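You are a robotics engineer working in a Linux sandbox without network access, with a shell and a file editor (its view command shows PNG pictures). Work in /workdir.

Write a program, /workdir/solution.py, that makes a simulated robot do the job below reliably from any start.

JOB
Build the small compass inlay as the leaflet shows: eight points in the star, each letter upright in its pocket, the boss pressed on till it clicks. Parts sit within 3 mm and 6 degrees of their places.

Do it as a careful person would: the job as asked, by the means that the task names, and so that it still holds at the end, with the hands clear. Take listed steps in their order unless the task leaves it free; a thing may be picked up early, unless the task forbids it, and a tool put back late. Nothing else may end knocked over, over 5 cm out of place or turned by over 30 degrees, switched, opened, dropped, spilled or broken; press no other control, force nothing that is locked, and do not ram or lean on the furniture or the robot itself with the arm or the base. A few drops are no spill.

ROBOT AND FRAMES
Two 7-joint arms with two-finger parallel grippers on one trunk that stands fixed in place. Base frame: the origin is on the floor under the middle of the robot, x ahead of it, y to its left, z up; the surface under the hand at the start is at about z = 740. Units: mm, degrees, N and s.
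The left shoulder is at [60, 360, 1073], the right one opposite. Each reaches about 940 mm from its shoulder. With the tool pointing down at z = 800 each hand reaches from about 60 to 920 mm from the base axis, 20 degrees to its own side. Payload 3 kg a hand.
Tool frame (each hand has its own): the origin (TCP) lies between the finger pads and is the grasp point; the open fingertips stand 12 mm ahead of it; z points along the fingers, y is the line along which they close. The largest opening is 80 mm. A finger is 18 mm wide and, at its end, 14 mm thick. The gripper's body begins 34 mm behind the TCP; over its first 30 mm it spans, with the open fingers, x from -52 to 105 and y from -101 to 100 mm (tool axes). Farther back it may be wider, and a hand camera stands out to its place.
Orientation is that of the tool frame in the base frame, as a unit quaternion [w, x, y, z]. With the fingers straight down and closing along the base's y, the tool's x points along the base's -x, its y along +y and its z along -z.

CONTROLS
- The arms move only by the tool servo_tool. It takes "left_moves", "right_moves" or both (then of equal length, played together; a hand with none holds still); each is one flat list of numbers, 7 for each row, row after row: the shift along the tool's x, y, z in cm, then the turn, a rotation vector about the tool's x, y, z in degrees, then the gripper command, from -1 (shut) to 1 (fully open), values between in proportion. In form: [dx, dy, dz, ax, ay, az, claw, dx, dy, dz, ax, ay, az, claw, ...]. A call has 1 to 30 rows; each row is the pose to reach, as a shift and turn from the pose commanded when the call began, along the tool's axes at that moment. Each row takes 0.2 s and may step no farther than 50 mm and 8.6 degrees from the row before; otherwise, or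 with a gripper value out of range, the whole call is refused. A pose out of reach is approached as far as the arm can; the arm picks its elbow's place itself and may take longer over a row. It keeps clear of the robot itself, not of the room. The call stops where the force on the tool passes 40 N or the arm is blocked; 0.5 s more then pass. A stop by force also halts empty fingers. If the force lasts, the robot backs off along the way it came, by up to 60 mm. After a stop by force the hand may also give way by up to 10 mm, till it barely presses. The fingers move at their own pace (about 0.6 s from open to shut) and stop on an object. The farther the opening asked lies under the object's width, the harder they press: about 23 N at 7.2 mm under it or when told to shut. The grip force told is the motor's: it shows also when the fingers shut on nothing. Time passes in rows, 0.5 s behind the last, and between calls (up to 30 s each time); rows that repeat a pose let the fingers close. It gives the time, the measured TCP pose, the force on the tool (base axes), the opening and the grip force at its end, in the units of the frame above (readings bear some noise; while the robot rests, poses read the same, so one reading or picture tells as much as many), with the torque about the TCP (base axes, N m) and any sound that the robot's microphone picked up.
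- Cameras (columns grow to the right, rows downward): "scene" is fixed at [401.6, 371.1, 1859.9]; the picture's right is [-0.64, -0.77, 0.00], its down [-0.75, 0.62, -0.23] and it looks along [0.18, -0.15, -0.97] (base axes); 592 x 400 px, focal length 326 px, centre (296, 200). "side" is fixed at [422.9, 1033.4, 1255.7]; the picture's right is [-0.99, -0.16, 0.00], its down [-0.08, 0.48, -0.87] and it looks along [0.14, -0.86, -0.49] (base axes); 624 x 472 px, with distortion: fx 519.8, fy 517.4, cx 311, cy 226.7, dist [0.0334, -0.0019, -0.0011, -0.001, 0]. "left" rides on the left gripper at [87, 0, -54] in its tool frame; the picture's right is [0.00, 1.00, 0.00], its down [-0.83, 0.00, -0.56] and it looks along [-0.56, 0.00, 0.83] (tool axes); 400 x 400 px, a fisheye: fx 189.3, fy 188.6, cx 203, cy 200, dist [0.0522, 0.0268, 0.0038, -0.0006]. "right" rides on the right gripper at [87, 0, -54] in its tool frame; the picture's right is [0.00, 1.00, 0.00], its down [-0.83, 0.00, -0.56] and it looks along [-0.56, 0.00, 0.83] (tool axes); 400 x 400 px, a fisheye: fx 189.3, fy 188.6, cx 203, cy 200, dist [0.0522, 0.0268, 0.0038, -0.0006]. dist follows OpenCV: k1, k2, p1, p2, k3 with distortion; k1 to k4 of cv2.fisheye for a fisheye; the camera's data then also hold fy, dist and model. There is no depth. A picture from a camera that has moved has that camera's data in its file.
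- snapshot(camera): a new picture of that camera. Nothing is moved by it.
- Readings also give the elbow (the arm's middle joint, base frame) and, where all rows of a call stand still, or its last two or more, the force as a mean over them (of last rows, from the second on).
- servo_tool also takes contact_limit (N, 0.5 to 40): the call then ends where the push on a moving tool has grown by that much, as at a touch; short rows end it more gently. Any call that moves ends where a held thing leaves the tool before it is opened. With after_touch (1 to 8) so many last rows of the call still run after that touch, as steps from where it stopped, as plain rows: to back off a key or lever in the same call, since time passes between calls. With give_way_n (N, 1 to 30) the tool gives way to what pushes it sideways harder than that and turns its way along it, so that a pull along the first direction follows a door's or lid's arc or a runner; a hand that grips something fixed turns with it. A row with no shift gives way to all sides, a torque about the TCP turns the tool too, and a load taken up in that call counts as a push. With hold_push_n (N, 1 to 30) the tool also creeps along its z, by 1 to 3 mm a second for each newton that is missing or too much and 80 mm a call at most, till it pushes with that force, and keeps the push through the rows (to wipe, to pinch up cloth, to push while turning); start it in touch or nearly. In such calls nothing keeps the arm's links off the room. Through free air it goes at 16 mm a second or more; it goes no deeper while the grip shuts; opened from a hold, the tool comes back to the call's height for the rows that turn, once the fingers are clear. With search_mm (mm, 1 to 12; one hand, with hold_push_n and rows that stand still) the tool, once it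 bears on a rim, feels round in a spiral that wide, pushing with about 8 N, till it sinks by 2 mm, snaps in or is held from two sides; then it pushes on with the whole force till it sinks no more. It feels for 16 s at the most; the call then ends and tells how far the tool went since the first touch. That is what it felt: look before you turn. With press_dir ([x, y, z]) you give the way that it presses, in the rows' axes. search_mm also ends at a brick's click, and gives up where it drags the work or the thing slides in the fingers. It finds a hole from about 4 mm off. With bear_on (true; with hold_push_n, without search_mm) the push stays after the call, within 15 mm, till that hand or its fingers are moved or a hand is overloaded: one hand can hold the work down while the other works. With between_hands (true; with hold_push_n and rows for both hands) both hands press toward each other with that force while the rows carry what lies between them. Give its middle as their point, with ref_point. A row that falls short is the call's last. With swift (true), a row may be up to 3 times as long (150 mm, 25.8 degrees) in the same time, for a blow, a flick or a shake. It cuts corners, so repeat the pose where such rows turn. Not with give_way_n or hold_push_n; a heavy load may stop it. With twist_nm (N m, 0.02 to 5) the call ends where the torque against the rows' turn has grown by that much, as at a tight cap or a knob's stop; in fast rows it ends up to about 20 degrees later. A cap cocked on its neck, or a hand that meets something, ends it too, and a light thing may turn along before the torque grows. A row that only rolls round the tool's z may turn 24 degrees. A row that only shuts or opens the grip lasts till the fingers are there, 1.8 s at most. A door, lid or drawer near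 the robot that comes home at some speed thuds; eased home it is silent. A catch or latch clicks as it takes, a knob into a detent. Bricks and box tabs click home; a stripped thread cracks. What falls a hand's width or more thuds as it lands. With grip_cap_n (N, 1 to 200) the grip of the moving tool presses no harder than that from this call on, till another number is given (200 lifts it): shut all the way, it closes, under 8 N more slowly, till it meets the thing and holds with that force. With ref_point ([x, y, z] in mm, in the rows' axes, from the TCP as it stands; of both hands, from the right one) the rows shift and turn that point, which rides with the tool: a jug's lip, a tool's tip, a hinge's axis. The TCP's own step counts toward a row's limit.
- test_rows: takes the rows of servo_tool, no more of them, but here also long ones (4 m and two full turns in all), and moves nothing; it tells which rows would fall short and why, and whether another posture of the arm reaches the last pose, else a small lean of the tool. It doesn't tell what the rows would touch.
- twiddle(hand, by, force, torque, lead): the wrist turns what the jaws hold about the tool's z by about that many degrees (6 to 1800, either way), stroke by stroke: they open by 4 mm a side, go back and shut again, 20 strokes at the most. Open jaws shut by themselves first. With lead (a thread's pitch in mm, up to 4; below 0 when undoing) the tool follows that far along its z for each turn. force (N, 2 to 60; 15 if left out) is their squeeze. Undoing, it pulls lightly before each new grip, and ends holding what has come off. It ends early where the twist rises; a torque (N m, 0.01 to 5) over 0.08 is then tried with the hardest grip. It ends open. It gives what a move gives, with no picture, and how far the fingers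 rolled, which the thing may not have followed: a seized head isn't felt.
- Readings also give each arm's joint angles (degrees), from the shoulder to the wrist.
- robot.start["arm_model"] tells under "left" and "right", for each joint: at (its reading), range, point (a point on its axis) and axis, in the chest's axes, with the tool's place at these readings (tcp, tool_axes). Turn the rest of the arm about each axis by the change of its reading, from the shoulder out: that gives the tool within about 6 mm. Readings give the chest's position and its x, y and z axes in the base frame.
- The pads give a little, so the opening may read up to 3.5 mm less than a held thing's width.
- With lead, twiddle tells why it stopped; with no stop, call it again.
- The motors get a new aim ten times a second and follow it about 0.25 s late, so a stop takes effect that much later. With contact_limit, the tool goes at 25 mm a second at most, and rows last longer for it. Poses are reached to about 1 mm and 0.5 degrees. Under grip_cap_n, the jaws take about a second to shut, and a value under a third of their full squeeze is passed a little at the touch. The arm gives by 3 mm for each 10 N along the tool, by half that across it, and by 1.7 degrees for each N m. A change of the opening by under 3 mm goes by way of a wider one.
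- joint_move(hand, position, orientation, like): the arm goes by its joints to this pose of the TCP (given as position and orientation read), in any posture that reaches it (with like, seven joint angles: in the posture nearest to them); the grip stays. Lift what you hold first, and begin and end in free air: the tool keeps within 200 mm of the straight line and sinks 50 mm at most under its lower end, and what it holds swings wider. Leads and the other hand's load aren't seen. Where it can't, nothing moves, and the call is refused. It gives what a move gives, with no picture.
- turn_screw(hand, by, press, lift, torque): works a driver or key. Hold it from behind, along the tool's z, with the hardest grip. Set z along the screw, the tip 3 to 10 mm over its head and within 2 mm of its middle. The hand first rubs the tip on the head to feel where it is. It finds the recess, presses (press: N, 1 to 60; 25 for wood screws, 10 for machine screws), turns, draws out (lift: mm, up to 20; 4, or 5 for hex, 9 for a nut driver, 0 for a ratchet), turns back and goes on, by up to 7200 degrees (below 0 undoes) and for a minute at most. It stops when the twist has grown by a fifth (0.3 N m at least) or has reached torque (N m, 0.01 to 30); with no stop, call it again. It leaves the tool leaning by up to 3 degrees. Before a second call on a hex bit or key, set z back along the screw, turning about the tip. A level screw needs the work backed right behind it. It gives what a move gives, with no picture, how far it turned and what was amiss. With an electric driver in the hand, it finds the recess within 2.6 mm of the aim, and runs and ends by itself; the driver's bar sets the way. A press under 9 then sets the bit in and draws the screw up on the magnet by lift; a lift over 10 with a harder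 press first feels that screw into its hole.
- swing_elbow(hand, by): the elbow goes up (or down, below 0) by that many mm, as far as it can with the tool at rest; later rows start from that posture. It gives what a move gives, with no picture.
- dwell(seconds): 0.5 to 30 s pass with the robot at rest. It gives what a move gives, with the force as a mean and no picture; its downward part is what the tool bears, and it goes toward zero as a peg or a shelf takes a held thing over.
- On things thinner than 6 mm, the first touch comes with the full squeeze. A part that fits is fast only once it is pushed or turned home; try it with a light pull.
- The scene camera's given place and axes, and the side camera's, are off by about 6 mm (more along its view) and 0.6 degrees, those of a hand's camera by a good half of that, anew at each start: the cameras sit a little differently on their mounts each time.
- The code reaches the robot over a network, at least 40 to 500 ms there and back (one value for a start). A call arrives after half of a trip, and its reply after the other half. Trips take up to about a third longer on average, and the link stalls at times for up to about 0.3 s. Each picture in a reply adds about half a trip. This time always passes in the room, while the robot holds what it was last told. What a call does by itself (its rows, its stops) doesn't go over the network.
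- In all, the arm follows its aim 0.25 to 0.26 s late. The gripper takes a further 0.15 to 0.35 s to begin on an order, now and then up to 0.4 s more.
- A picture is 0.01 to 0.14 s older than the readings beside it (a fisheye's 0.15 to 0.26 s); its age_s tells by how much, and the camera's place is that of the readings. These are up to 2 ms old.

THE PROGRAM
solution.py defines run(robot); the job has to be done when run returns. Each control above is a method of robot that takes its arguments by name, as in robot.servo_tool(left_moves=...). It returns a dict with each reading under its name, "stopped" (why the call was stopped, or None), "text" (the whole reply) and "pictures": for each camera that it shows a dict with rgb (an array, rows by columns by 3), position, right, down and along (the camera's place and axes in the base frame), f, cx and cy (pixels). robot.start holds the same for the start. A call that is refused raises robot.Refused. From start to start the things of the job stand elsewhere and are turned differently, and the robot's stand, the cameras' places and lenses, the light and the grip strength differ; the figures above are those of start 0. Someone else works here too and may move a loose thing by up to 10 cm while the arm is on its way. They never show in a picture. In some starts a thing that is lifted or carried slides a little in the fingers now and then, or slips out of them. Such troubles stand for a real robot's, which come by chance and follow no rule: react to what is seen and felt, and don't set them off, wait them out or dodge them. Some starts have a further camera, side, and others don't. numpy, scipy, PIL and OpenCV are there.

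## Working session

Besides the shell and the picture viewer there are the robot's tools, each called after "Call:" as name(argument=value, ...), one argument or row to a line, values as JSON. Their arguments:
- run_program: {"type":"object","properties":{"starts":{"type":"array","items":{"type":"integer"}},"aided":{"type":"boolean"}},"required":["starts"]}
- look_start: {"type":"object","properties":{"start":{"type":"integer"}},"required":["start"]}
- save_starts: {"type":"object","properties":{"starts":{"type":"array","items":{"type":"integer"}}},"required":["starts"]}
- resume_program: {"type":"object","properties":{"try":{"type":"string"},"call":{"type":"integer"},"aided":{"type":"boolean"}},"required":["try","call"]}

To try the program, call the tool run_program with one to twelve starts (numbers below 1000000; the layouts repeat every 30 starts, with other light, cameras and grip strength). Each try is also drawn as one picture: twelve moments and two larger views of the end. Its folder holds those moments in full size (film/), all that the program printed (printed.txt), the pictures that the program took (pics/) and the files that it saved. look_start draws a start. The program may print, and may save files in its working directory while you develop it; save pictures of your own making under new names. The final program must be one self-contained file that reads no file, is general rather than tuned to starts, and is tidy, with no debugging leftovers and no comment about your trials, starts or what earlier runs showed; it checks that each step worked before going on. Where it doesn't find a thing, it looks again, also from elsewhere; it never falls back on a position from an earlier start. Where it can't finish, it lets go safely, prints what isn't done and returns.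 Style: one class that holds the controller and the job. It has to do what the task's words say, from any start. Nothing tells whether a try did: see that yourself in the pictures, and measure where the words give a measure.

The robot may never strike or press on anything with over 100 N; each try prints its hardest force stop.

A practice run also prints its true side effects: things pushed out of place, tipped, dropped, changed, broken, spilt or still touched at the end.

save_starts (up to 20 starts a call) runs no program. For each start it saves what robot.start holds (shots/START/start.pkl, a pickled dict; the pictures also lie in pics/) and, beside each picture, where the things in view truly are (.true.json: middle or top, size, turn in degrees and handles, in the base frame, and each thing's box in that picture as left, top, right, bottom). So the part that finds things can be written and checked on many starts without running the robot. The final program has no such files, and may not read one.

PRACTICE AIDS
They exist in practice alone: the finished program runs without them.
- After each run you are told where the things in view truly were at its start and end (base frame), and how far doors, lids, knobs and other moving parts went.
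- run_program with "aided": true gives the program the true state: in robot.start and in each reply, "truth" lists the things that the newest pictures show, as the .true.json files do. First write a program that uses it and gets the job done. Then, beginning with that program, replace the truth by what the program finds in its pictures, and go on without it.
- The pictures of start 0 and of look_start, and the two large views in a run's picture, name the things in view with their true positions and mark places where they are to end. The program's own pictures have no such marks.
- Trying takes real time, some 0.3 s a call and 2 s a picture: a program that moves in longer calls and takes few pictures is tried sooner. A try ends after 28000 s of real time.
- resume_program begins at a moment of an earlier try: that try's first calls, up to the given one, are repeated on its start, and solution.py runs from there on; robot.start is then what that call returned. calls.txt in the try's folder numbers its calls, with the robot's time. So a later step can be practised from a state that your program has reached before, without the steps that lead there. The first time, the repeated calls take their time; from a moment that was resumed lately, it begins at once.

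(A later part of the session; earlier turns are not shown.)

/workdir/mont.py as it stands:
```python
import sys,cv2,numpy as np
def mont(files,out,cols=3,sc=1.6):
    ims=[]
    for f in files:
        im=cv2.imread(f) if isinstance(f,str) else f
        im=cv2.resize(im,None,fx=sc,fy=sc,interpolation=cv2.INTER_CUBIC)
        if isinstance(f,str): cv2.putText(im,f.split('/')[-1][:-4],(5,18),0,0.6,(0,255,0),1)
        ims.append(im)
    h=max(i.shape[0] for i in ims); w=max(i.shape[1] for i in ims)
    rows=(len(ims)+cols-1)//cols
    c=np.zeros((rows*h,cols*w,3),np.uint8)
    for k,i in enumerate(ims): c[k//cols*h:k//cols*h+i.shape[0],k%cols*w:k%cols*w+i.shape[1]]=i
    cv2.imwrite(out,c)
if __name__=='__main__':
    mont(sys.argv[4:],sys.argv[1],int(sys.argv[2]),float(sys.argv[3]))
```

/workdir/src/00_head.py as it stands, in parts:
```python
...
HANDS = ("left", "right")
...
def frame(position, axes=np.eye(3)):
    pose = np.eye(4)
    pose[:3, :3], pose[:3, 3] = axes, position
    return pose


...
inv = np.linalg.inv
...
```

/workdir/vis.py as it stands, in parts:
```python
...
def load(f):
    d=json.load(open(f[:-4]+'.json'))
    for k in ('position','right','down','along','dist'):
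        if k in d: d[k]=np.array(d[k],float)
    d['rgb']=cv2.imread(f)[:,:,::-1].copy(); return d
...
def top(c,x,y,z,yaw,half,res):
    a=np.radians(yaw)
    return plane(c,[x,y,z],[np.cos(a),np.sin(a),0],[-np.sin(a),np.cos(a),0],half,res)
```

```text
right survey [501.44   2.46] [4.4, 13.3, -2.2, 119.1, 0.7, 47.8, 1.8] [-0.6 -1.3 -3.1] [0.   0.11 0.11]
right survey [659.17   1.93] [3.1, 41.6, -1.9, 73.0, 1.4, 65.5, 1.0] [ 2.6 -2.2  3.1] [0.   0.11 0.  ]
right cal [650.51  32.37] [30.2, 44.4, 3.1, 78.1, -2.6, 57.6, 33.8] [-1.9  0.3 -2.2] [0.   0.   0.11]
right cal [644.34 -58.29] [18.0, 48.4, 18.2, 79.3, -16.8, 55.0, -49.7] [ 0.9 -1.1  0.7] [-0.16  0.   -0.16]
right cal [ 625.34 -120.95] [15.5, 46.5, 21.7, 84.7, -43.5, 42.8, -110.8] [ 0.36 -0.89 -0.3 ] [-0.  -0.   0.1]
right cal [650.13  82.37] [36.5, 49.9, -5.5, 77.4, 5.3, 52.9, 79.8] [0.3 0.7 0.7] [ 0.05  0.1  -0.16]
right part [674.69   0.  ] [5.1, 57.8, 1.8, 67.2, -1.8, 55.2, 0.7] [ 0.2 -0.2 -0.4] [-0.01  0.23  0.17]
short [-1.3  0.6 -5.3] [-0.26 -0.44 -0.01] None
right part [372.67 -29.97] [15.7, 16.6, 18.0, 144.9, -14.2, 20.1, -20.0] [ 0.3 -2.1  0.7] [ 0.07  0.32 -0.01]
right part [645.39   0.  ] [-1.0, 51.3, -0.2, 79.0, 0.4, 49.8, -0.5] [ 1.  -1.2  1.5] [0.12 0.11 0.19]
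right part [376.35 -26.86] [1.7, 16.6, 8.6, 144.3, -7.4, 19.3, -21.5] [ 0.  -0.6 -1.9] [ 0.    0.   -0.07]
right part [478.75 -12.89] [5.8, 27.7, 7.2, 123.6, -6.6, 29.0, -8.1] [0.2 2.9 0. ] [0.11 0.03 0.02]
right part [662.61   0.  ] [8.9, 54.6, 4.1, 73.0, -4.1, 52.7, 1.5] [-0.8 -2.7  0.8] [0.09 0.24 0.15]
right part [267.76  20.69] [2.9, 5.1, -4.1, 164.3, 1.2, 10.3, 20.7] [ 0.7  3.9 -0.6] [-0.18 -0.31 -0.07]

start 26: the program ran to its end; ended at 110 s after 75 calls; force stops 0; side effects: none; picture: runs/007_start26/film.png
truly, at the start (base frame, mm): routed inlay panel middle [639.0, 94.0, 762.0], turned -92.0 degrees; cream compass point middle [905.0, 557.0, 750.0], turned -108.0 degrees; cream compass point middle [896.0, -260.0, 750.0], turned 43.0 degrees; cream compass point middle [514.0, -186.0, 750.0], turned 49.0 degrees; cream compass point middle [875.0, 443.0, 750.0], turned -22.0 degrees; orange compass point middle [710.0, -147.0, 750.0], turned -96.0 degrees; orange compass point middle [719.0, 316.0, 750.0], turned 69.0 degrees; orange compass point middle [691.0, -428.0, 750.0], turned -6.0 degrees; orange compass point middle [897.0, 241.0, 750.0], turned 4.0 degrees; north letter tile middle [643.0, -223.0, 750.0], turned -105.0 degrees; east letter tile middle [594.0, 304.0, 750.0], turned 95.0 degrees; south letter tile middle [673.0, 421.0, 750.0], turned -84.0 degrees; west letter tile middle [648.0, -328.0, 750.0], turned 100.0 degrees; brass center boss middle [788.0, -305.0, 750.0], turned -111.0 degrees; sample box lid flap middle [653.0, -594.0, 741.0], turned to 0.0 degrees (shut 90.0, open 0.0)
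truly, at the end (base frame, mm): routed inlay panel middle [639.0, 94.0, 762.0], turned -92.0 degrees; cream compass point middle [905.0, 557.0, 750.0], turned -108.0 degrees; cream compass point middle [862.0, -307.0, 750.0], turned 49.0 degrees; cream compass point middle [514.0, -186.0, 750.0], turned 49.0 degrees; cream compass point middle [875.0, 443.0, 750.0], turned -22.0 degrees; orange compass point middle [710.0, -147.0, 750.0], turned -96.0 degrees; orange compass point middle [719.0, 316.0, 750.0], turned 69.0 degrees; orange compass point middle [691.0, -428.0, 750.0], turned -6.0 degrees; orange compass point middle [897.0, 241.0, 750.0], turned 4.0 degrees; north letter tile middle [643.0, -223.0, 750.0], turned -105.0 degrees; east letter tile middle [594.0, 304.0, 750.0], turned 95.0 degrees; south letter tile middle [673.0, 421.0, 750.0], turned -84.0 degrees; west letter tile middle [648.0, -328.0, 750.0], turned 100.0 degrees; brass center boss middle [788.0, -305.0, 750.0], turned -111.0 degrees; sample box left lid wing middle [528.0, -692.0, 741.0], turned to 0.0 degrees (shut 90.0, open 0.0); sample box lid flap middle [653.0, -594.0, 741.0], turned to 0.0 degrees (shut 90.0, open 0.0)
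truly, parts that move: sample box lid flap turns from 90 (shut) to 0 (open) degrees: 0 at the start, 0 to 0 on the way, 0 at the end; sample box left lid wing turns from 90 (shut) to 0 (open) degrees: 0 at the start, 0 to 0 on the way, 0 at the end; sample box lid turns from 90 (shut) to 0 (open) degrees: 0 at the start, 0 to 0 on the way, 0 at the end; sample box right lid wing turns from 90 (shut) to 0 (open) degrees: 0 at the start, 0 to 0 on the way, 0 at the end
.5, 25.3] [ 1.89 -2.09 -0.5 ] [0. 0. 0.]
left cal [532.09 -65.67] [11.1, 29.6, 13.7, 111.4, -10.6, 40.4, -58.9] [0.19 0.41 0.1 ] [ 0.16  0.16 -0.16]
left cal [ 513.36 -120.39] [8.0, 28.3, 16.1, 114.8, -43.2, 26.6, -111.7] [-0.25 -0.3   0.  ] [ 0.13 -0.22 -0.08]
left cal [536.87  75.16] [34.9, 32.0, -10.1, 110.4, 8.4, 38.2, 69.7] [ 1.09 -0.09  0.2 ] [ 0.05 -0.1   0.05]
left part [709.06   0.  ] [-9.7, 68.9, -7.2, 47.0, 7.6, 64.6, -2.4] [-1.02 -0.39 -0.1 ] [-0.24  0.09  0.08]
left part [709.06   0.  ] [-3.1, 69.1, -5.5, 46.6, 5.5, 64.4, -1.7] [-0.2  -1.04 -1.7 ] [ 0.23 -0.1  -0.09]
left part [575.     5.31] [7.6, 39.7, -4.0, 100.9, 4.0, 39.5, 3.0] [ 0.5 -1.1  0.4] [ 0.    0.   -0.01]
left part [709.06   0.  ] [8.7, 69.6, -1.4, 45.3, 1.5, 65.2, -0.7] [ 0.7  -0.19  0.3 ] [-0.11  0.12 -0.18]
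left part [452.15 -79.02] [-5.2, 24.8, 10.2, 129.4, -9.5, 26.5, -72.4] [-0.3  0.4 -0.1] [ 0.    0.   -0.06]
left part [530.79 -89.69] [-14.0, 34.1, 8.1, 111.8, -7.9, 34.8, -84.6] [0.4 3.1 0.7] [-0.09  0.08  0.16]
right survey [353.17  11.39] [6.6, -10.8, 5.0, 148.9, 1.3, 42.0, 10.5] [-0.9   0.91  1.2 ] [-0.11  0.11  0.11]
right survey [506.93   8.3 ] [4.9, 14.2, 3.5, 117.5, -1.1, 48.4, 9.0] [ 1.   -0.39 -1.5 ] [0.   0.11 0.  ]
right survey [663.51   6.52] [4.8, 42.1, 2.5, 72.6, -1.9, 65.4, 7.4] [-0.9  -0.09 -0.4 ] [0.   0.11 0.11]
right cal [638.09  38.82] [33.1, 42.3, 7.4, 81.8, -6.0, 56.3, 41.9] [ 0.89 -0.49 -0.2 ] [0. 0. 0.]
right cal [630.98 -51.8 ] [21.0, 47.0, 22.1, 83.4, -20.2, 53.7, -41.0] [ 1.69 -0.89 -0.5 ] [-0.16  0.   -0.16]
right cal [ 616.22 -112.86] [19.4, 45.4, 25.0, 87.0, -47.0, 45.6, -102.2] [0.35 0.22 0.2 ] [-0.08  0.12 -0.04]
right cal [637.71  88.82] [39.7, 47.2, -1.2, 82.2, 1.1, 50.4, 88.2] [0.49 0.01 0.2 ] [ 0.16 -0.2  -0.05]
right part [709.06   0.  ] [4.6, 68.9, 4.8, 46.8, -4.8, 64.6, 1.6] [-1.26  0.18 -0.7 ] [ 0.11  0.12 -0.06]
right part [401.88  39.48] [17.4, 18.6, 3.2, 139.4, -3.1, 22.0, 41.7] [1.4 0.1 2.3] [-0.13 -0.09 -0.03]
right part [598.48   1.65] [11.5, 43.0, 7.5, 95.3, -7.8, 42.1, 6.3] [-2.9 -1.  -0.4] [-0.11 -0.02  0.05]
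right part [549.3   67.36] [4.9, 36.8, -11.3, 107.0, 11.0, 37.5, 60.6] [0.9 1.9 1. ] [-0.12  0.23 -0.08]
right part [513.75 -61.77] [-4.4, 33.2, 17.4, 115.7, -17.5, 33.4, -49.9] [-0.4 -0.1 -1.3] [-0.02 -0.16 -0.21]
right part [503.78  83.12] [12.9, 31.0, -9.7, 117.7, 9.5, 32.2, 76.5] [ 2.  -1.4  0.1] [0.07 0.09 0.14]
right part [644.35   0.  ] [0.6, 51.0, 4.8, 80.2, -4.9, 48.9, 2.5] [-0.9  0.2 -0.7] [ 0.12 -0.11  0.03]
```

```bash
cd /workdir; python3 - <<'E'
import pickle,cv2
from mont import mont
ims=[]
for s in (1,7,19,23):
    L=pickle.load(open(f'runs/007_start{s}/log.pkl','rb'))
    S=[l for l in L if l[0]=='survey']
    ims+=[l[2]['rgb'][:,:,::-1] for l in (S[0],S[1],S[2],S[4])]
mont(ims,'v/a.png',4,1.0)
E
```

```text
(no output)
```

View /workdir/v/a.png

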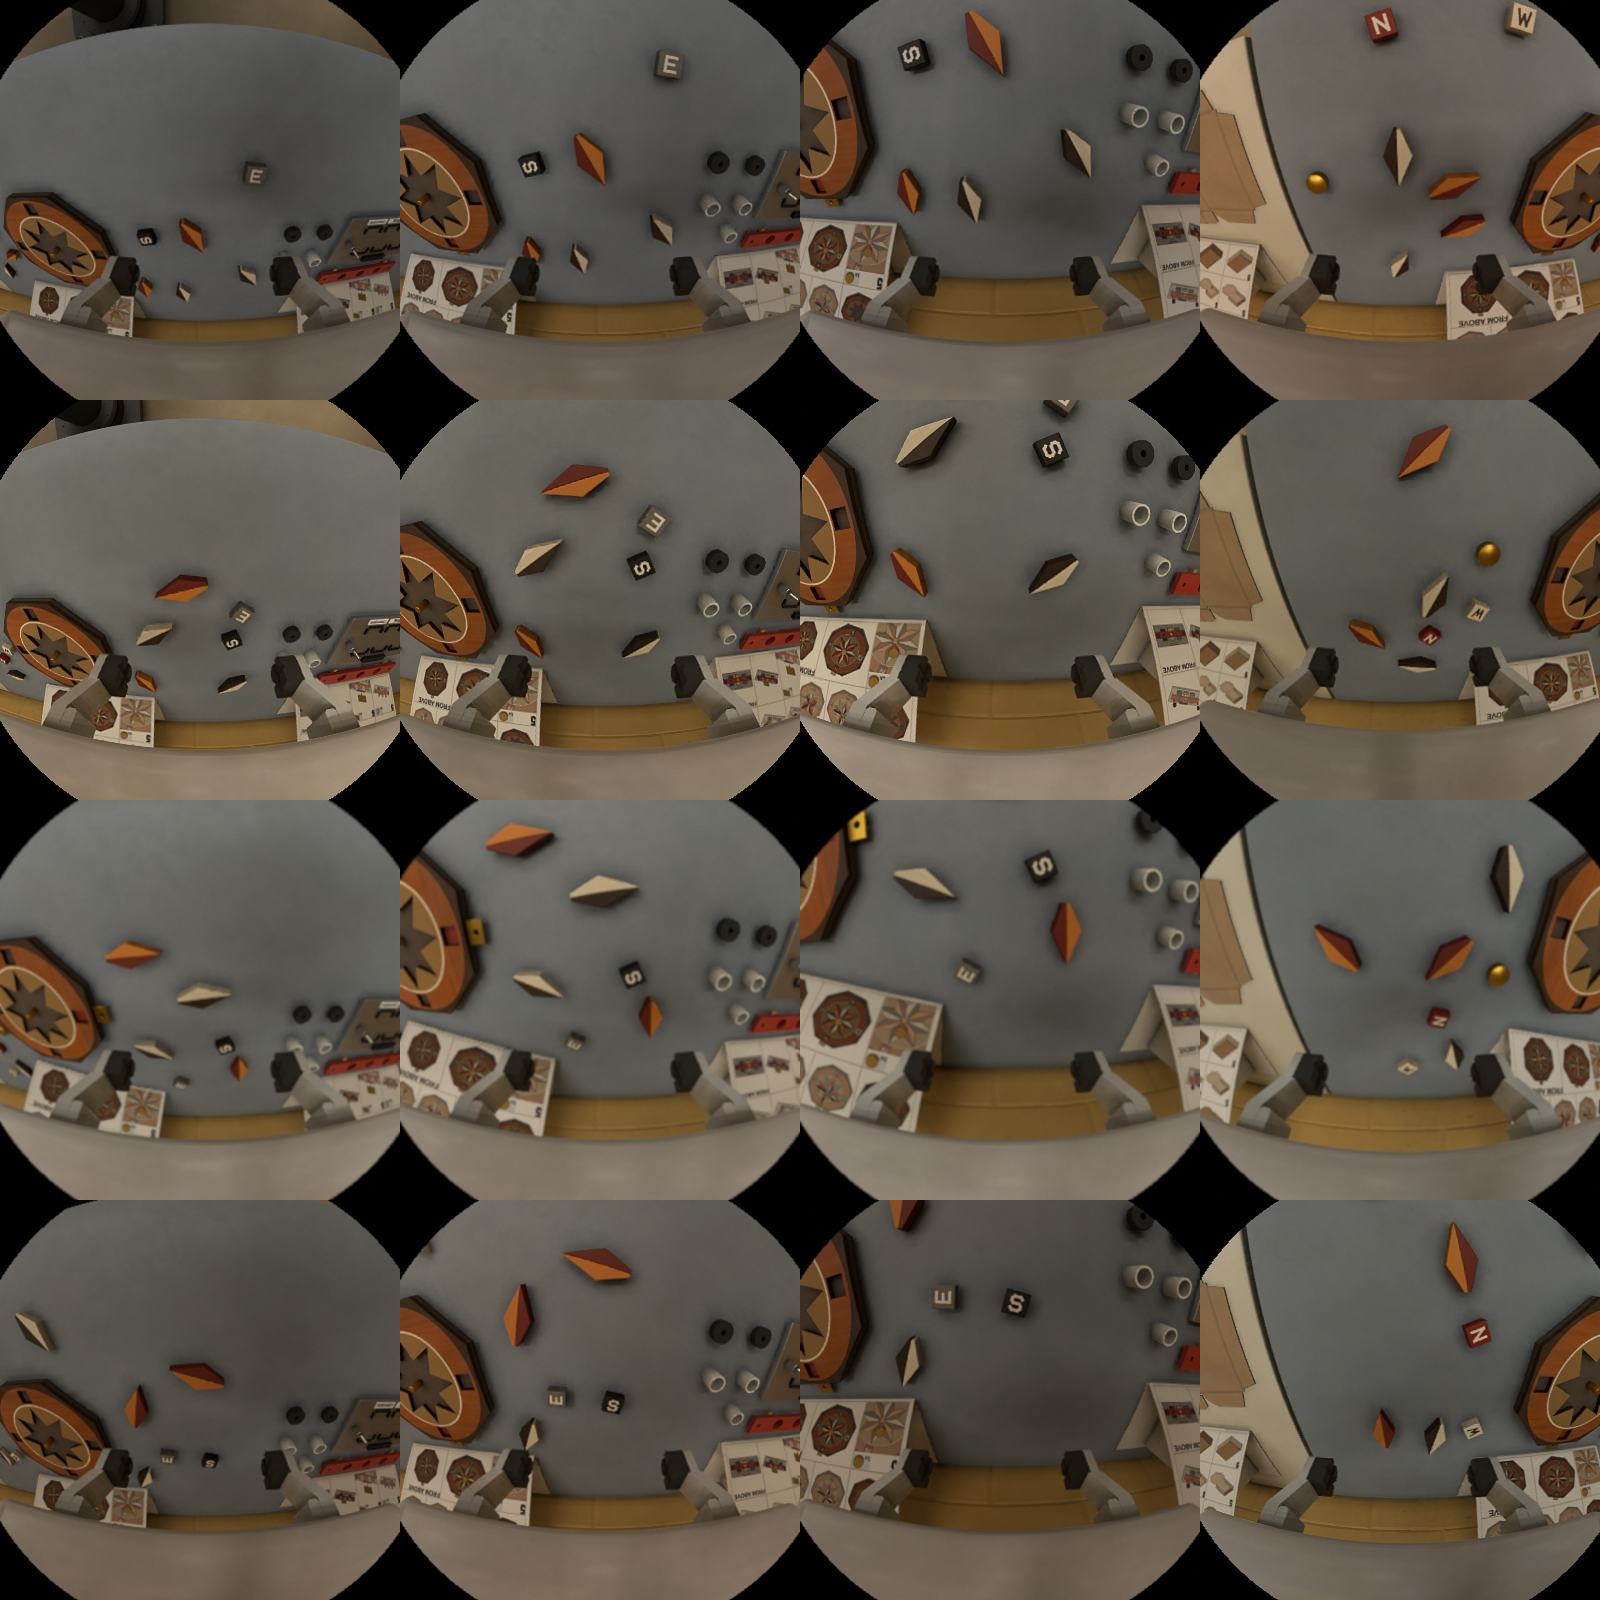

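```bash
cd /workdir; python3 - <<'E'
import pickle
exec(open('src/00_head.py').read())
np.set_printoptions(suppress=True,precision=2,linewidth=200)
for s in (1,7,19):
    L=pickle.load(open(f'runs/007_start{s}/log.pkl','rb'))
    for h in HANDS:
        D=[]
        for tag,c,p,r in L:
            if c!=h: continue
            w,x,y,z=r[h+'_orientation']; T=frame(r[h+'_position'],Rotation.from_quat([x,y,z,w]).as_matrix())
            C=inv(T)@frame(p['position'],np.c_[p['right'],p['down'],p['along']])
            D.append(np.r_[C[:3,3],C[:3,2]*100,C[:3,0]*100])
        D=np.array(D); print(s,h,D.mean(0),D.std(0))
E
python3 - <<'E'
import pickle,cv2,numpy as np
from vis import *
from mont import mont
ims={k:[] for k in ('north','east','south','west','boss')}
for s in (0,1,3,7,11,23,26):
    for tag,c,p,r in pickle.load(open(f'runs/007_start{s}/log.pkl','rb')):
        if tag[0]=='part':
            t=tag[1]
            for k in ims:
                if k in t['name']:
                    a=top(p,*t['centre'][:2],760,t['yaw'],26,0.2)
                    ims[k].append(np.clip(a*1.4,0,255).astype(np.uint8)[:,:,::-1])
mont(sum(ims.values(),[]),'v/a.png',7,1)
E
```

```text
1 left [ 86.07   0.19 -52.91 -56.18   0.03  82.72   0.11 100.     0.04] [0.43 0.46 0.21 0.09 0.08 0.06 0.07 0.   0.09]
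1 right [ 86.5    0.14 -54.05 -56.2   -0.02  82.71   0.04 100.     0.05] [0.22 0.24 0.26 0.1  0.12 0.07 0.1  0.   0.14]
7 left [ 86.73   0.46 -52.92 -56.26   0.08  82.67   0.05 100.    -0.06] [0.45 0.46 0.21 0.09 0.07 0.06 0.06 0.   0.08]
7 right [ 86.57   0.28 -54.16 -56.25   0.07  82.68   0.04 100.    -0.06] [0.24 0.23 0.28 0.09 0.06 0.06 0.07 0.   0.06]
19 left [ 86.04   0.33 -52.63 -56.3    0.02  82.65   0.12 100.     0.05] [0.58 0.67 0.33 0.09 0.08 0.06 0.06 0.   0.09]
19 right [ 86.21  -0.04 -54.29 -56.31  -0.01  82.64   0.1  100.     0.07] [0.31 0.27 0.32 0.12 0.08 0.08 0.08 0.   0.07]
```

View /workdir/v/a.png

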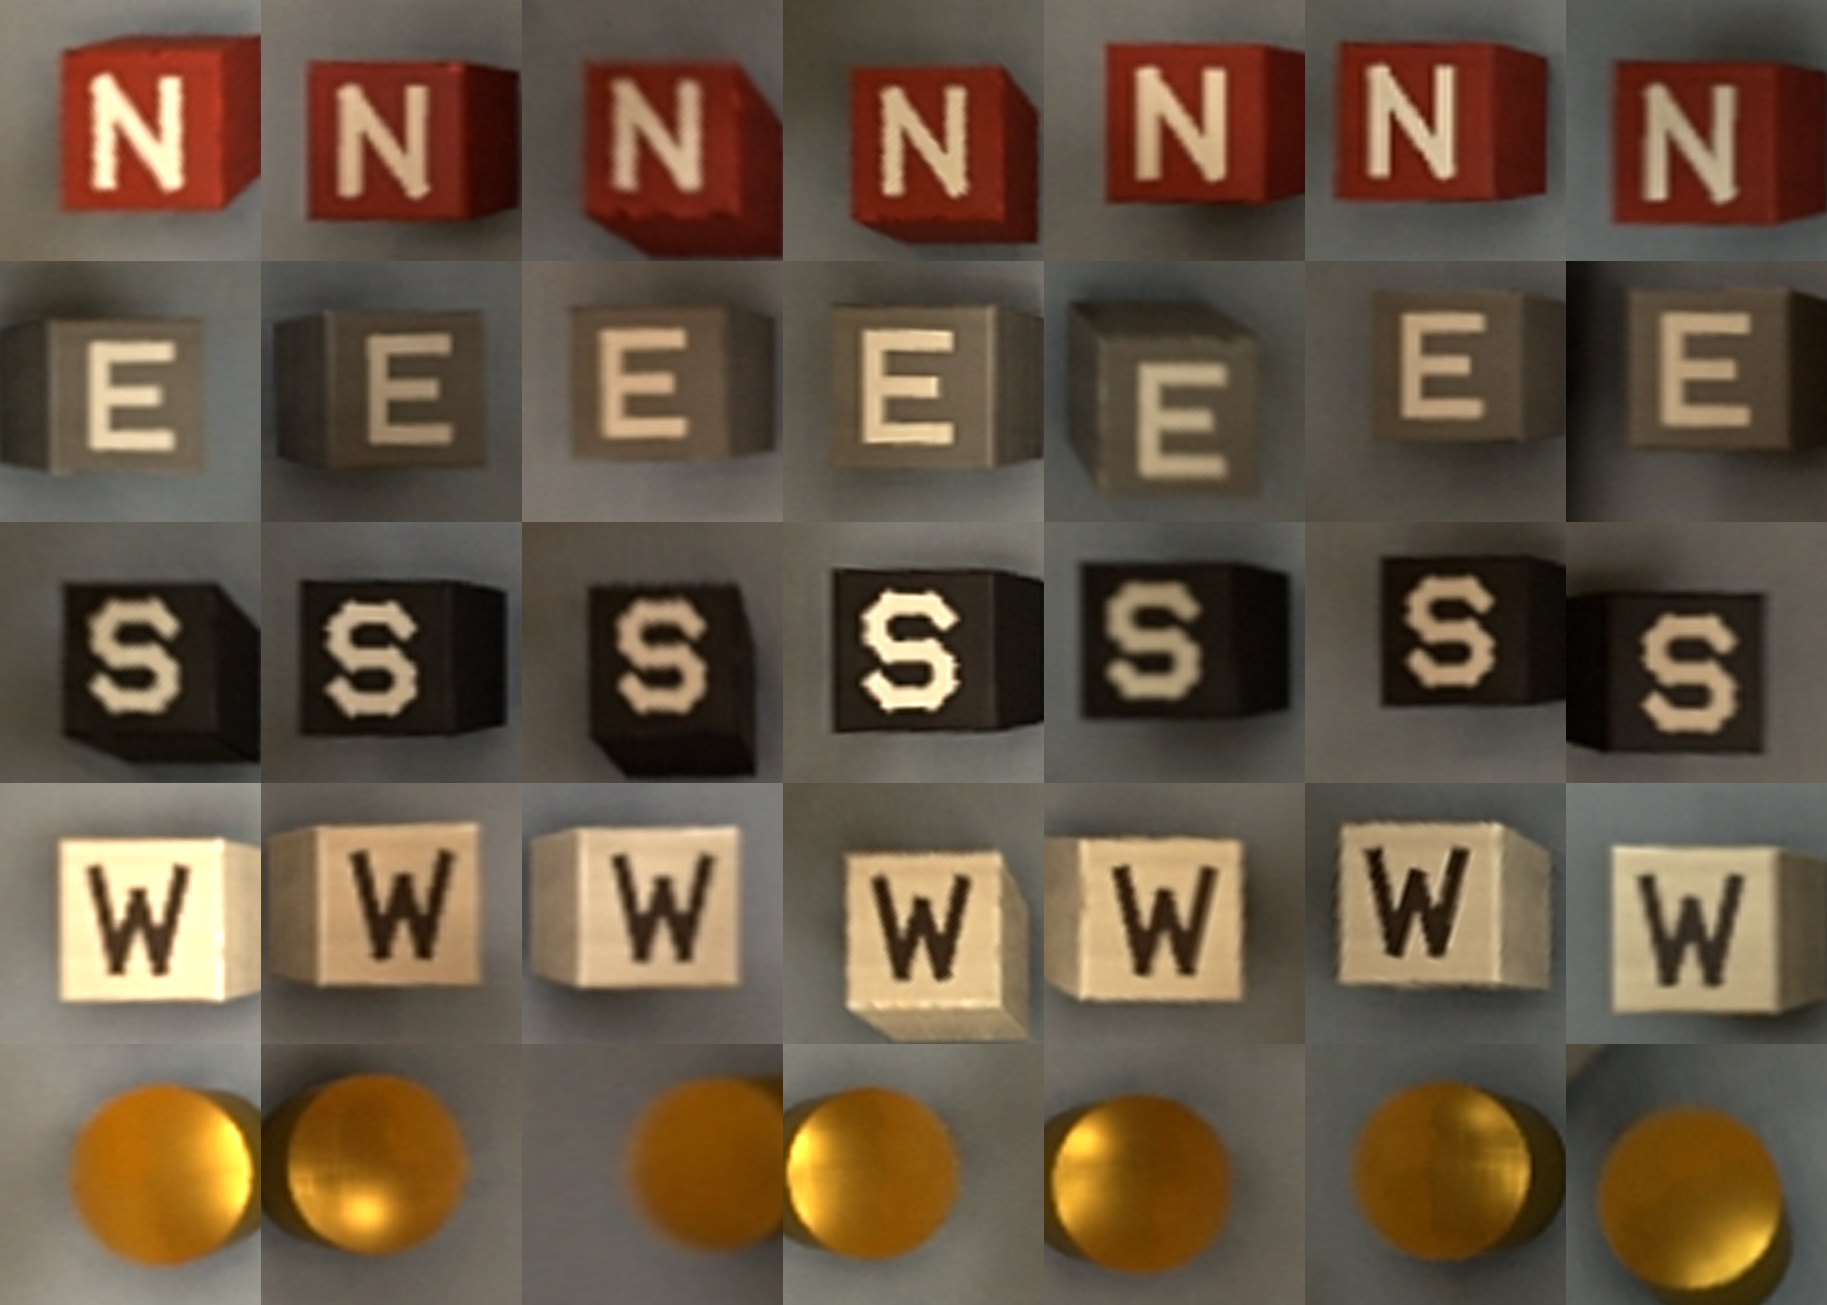

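```bash
cd /workdir; python3 - <<'E'
import pickle
exec(open('src/00_head.py').read())
np.set_printoptions(suppress=True,precision=2,linewidth=200)
for s in (0,1,7,19,23):
    L=pickle.load(open(f'runs/007_start{s}/log.pkl','rb'))
    st=pickle.load(open(f'shots/{s}/start.pkl','rb'))
    for h in HANDS:
        A=[];B=[]
        for tag,c,p,r in L:
            if c!=h: continue
            Rc=np.c_[p['right'],p['down'],p['along']]
            A.append(np.c_[Rc,np.eye(3)]); B.append(p['position']-np.array(r[h+'_position']))
        A=np.vstack(A);B=np.concatenate(B); x=np.linalg.lstsq(A,B,rcond=None)[0]
        print(s,h,x,(A@x-B).reshape(-1,3).std(0), 'start', st['pictures'][h]['position']-st[h+'_position'])
E
```

```text
0 left [ -0.17 -41.43 -93.14  -0.83  -0.42  -0.85] [0.18 0.2  0.23] start [-87.5  -0.3  53. ]
0 right [ -0.12 -41.28 -93.35  -0.38  -0.11   0.04] [0.26 0.31 0.23] start [-86.9   0.1  54.1]
1 left [  0.09 -41.3  -93.3    0.68   0.39  -1.05] [0.23 0.18 0.22] start [-85.7   0.5  53.1]
1 right [  0.04 -41.44 -93.05   0.15   0.17   0.38] [0.13 0.14 0.27] start [-86.3   0.2  54. ]
7 left [  0.04 -41.46 -92.98  -0.22   0.76  -0.63] [0.17 0.17 0.28] start [-87.    0.9  52.8]
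7 right [  -0.28  -13.99 -132.4    -0.56    0.63  -47.44] [0.19 0.18 0.32] start [-86.6   0.3  53.9]
19 left [  0.17 -41.4  -93.28   1.15   0.01  -1.13] [0.25 0.17 0.27] start [-85.7  -0.1  52.9]
19 right [  0.12 -41.34 -92.83   0.36  -0.09   0.87] [0.19 0.26 0.39] start [-86.1  -0.3  54.2]
23 left [ -0.03 -41.67 -92.76   0.37  -0.88  -0.42] [0.18 0.22 0.24] start [-86.6  -0.7  52.9]
23 right [ -0.13 -41.29 -93.28   0.05  -0.44   0.18] [0.11 0.2  0.28] start [-86.4  -0.3  54.1]
```

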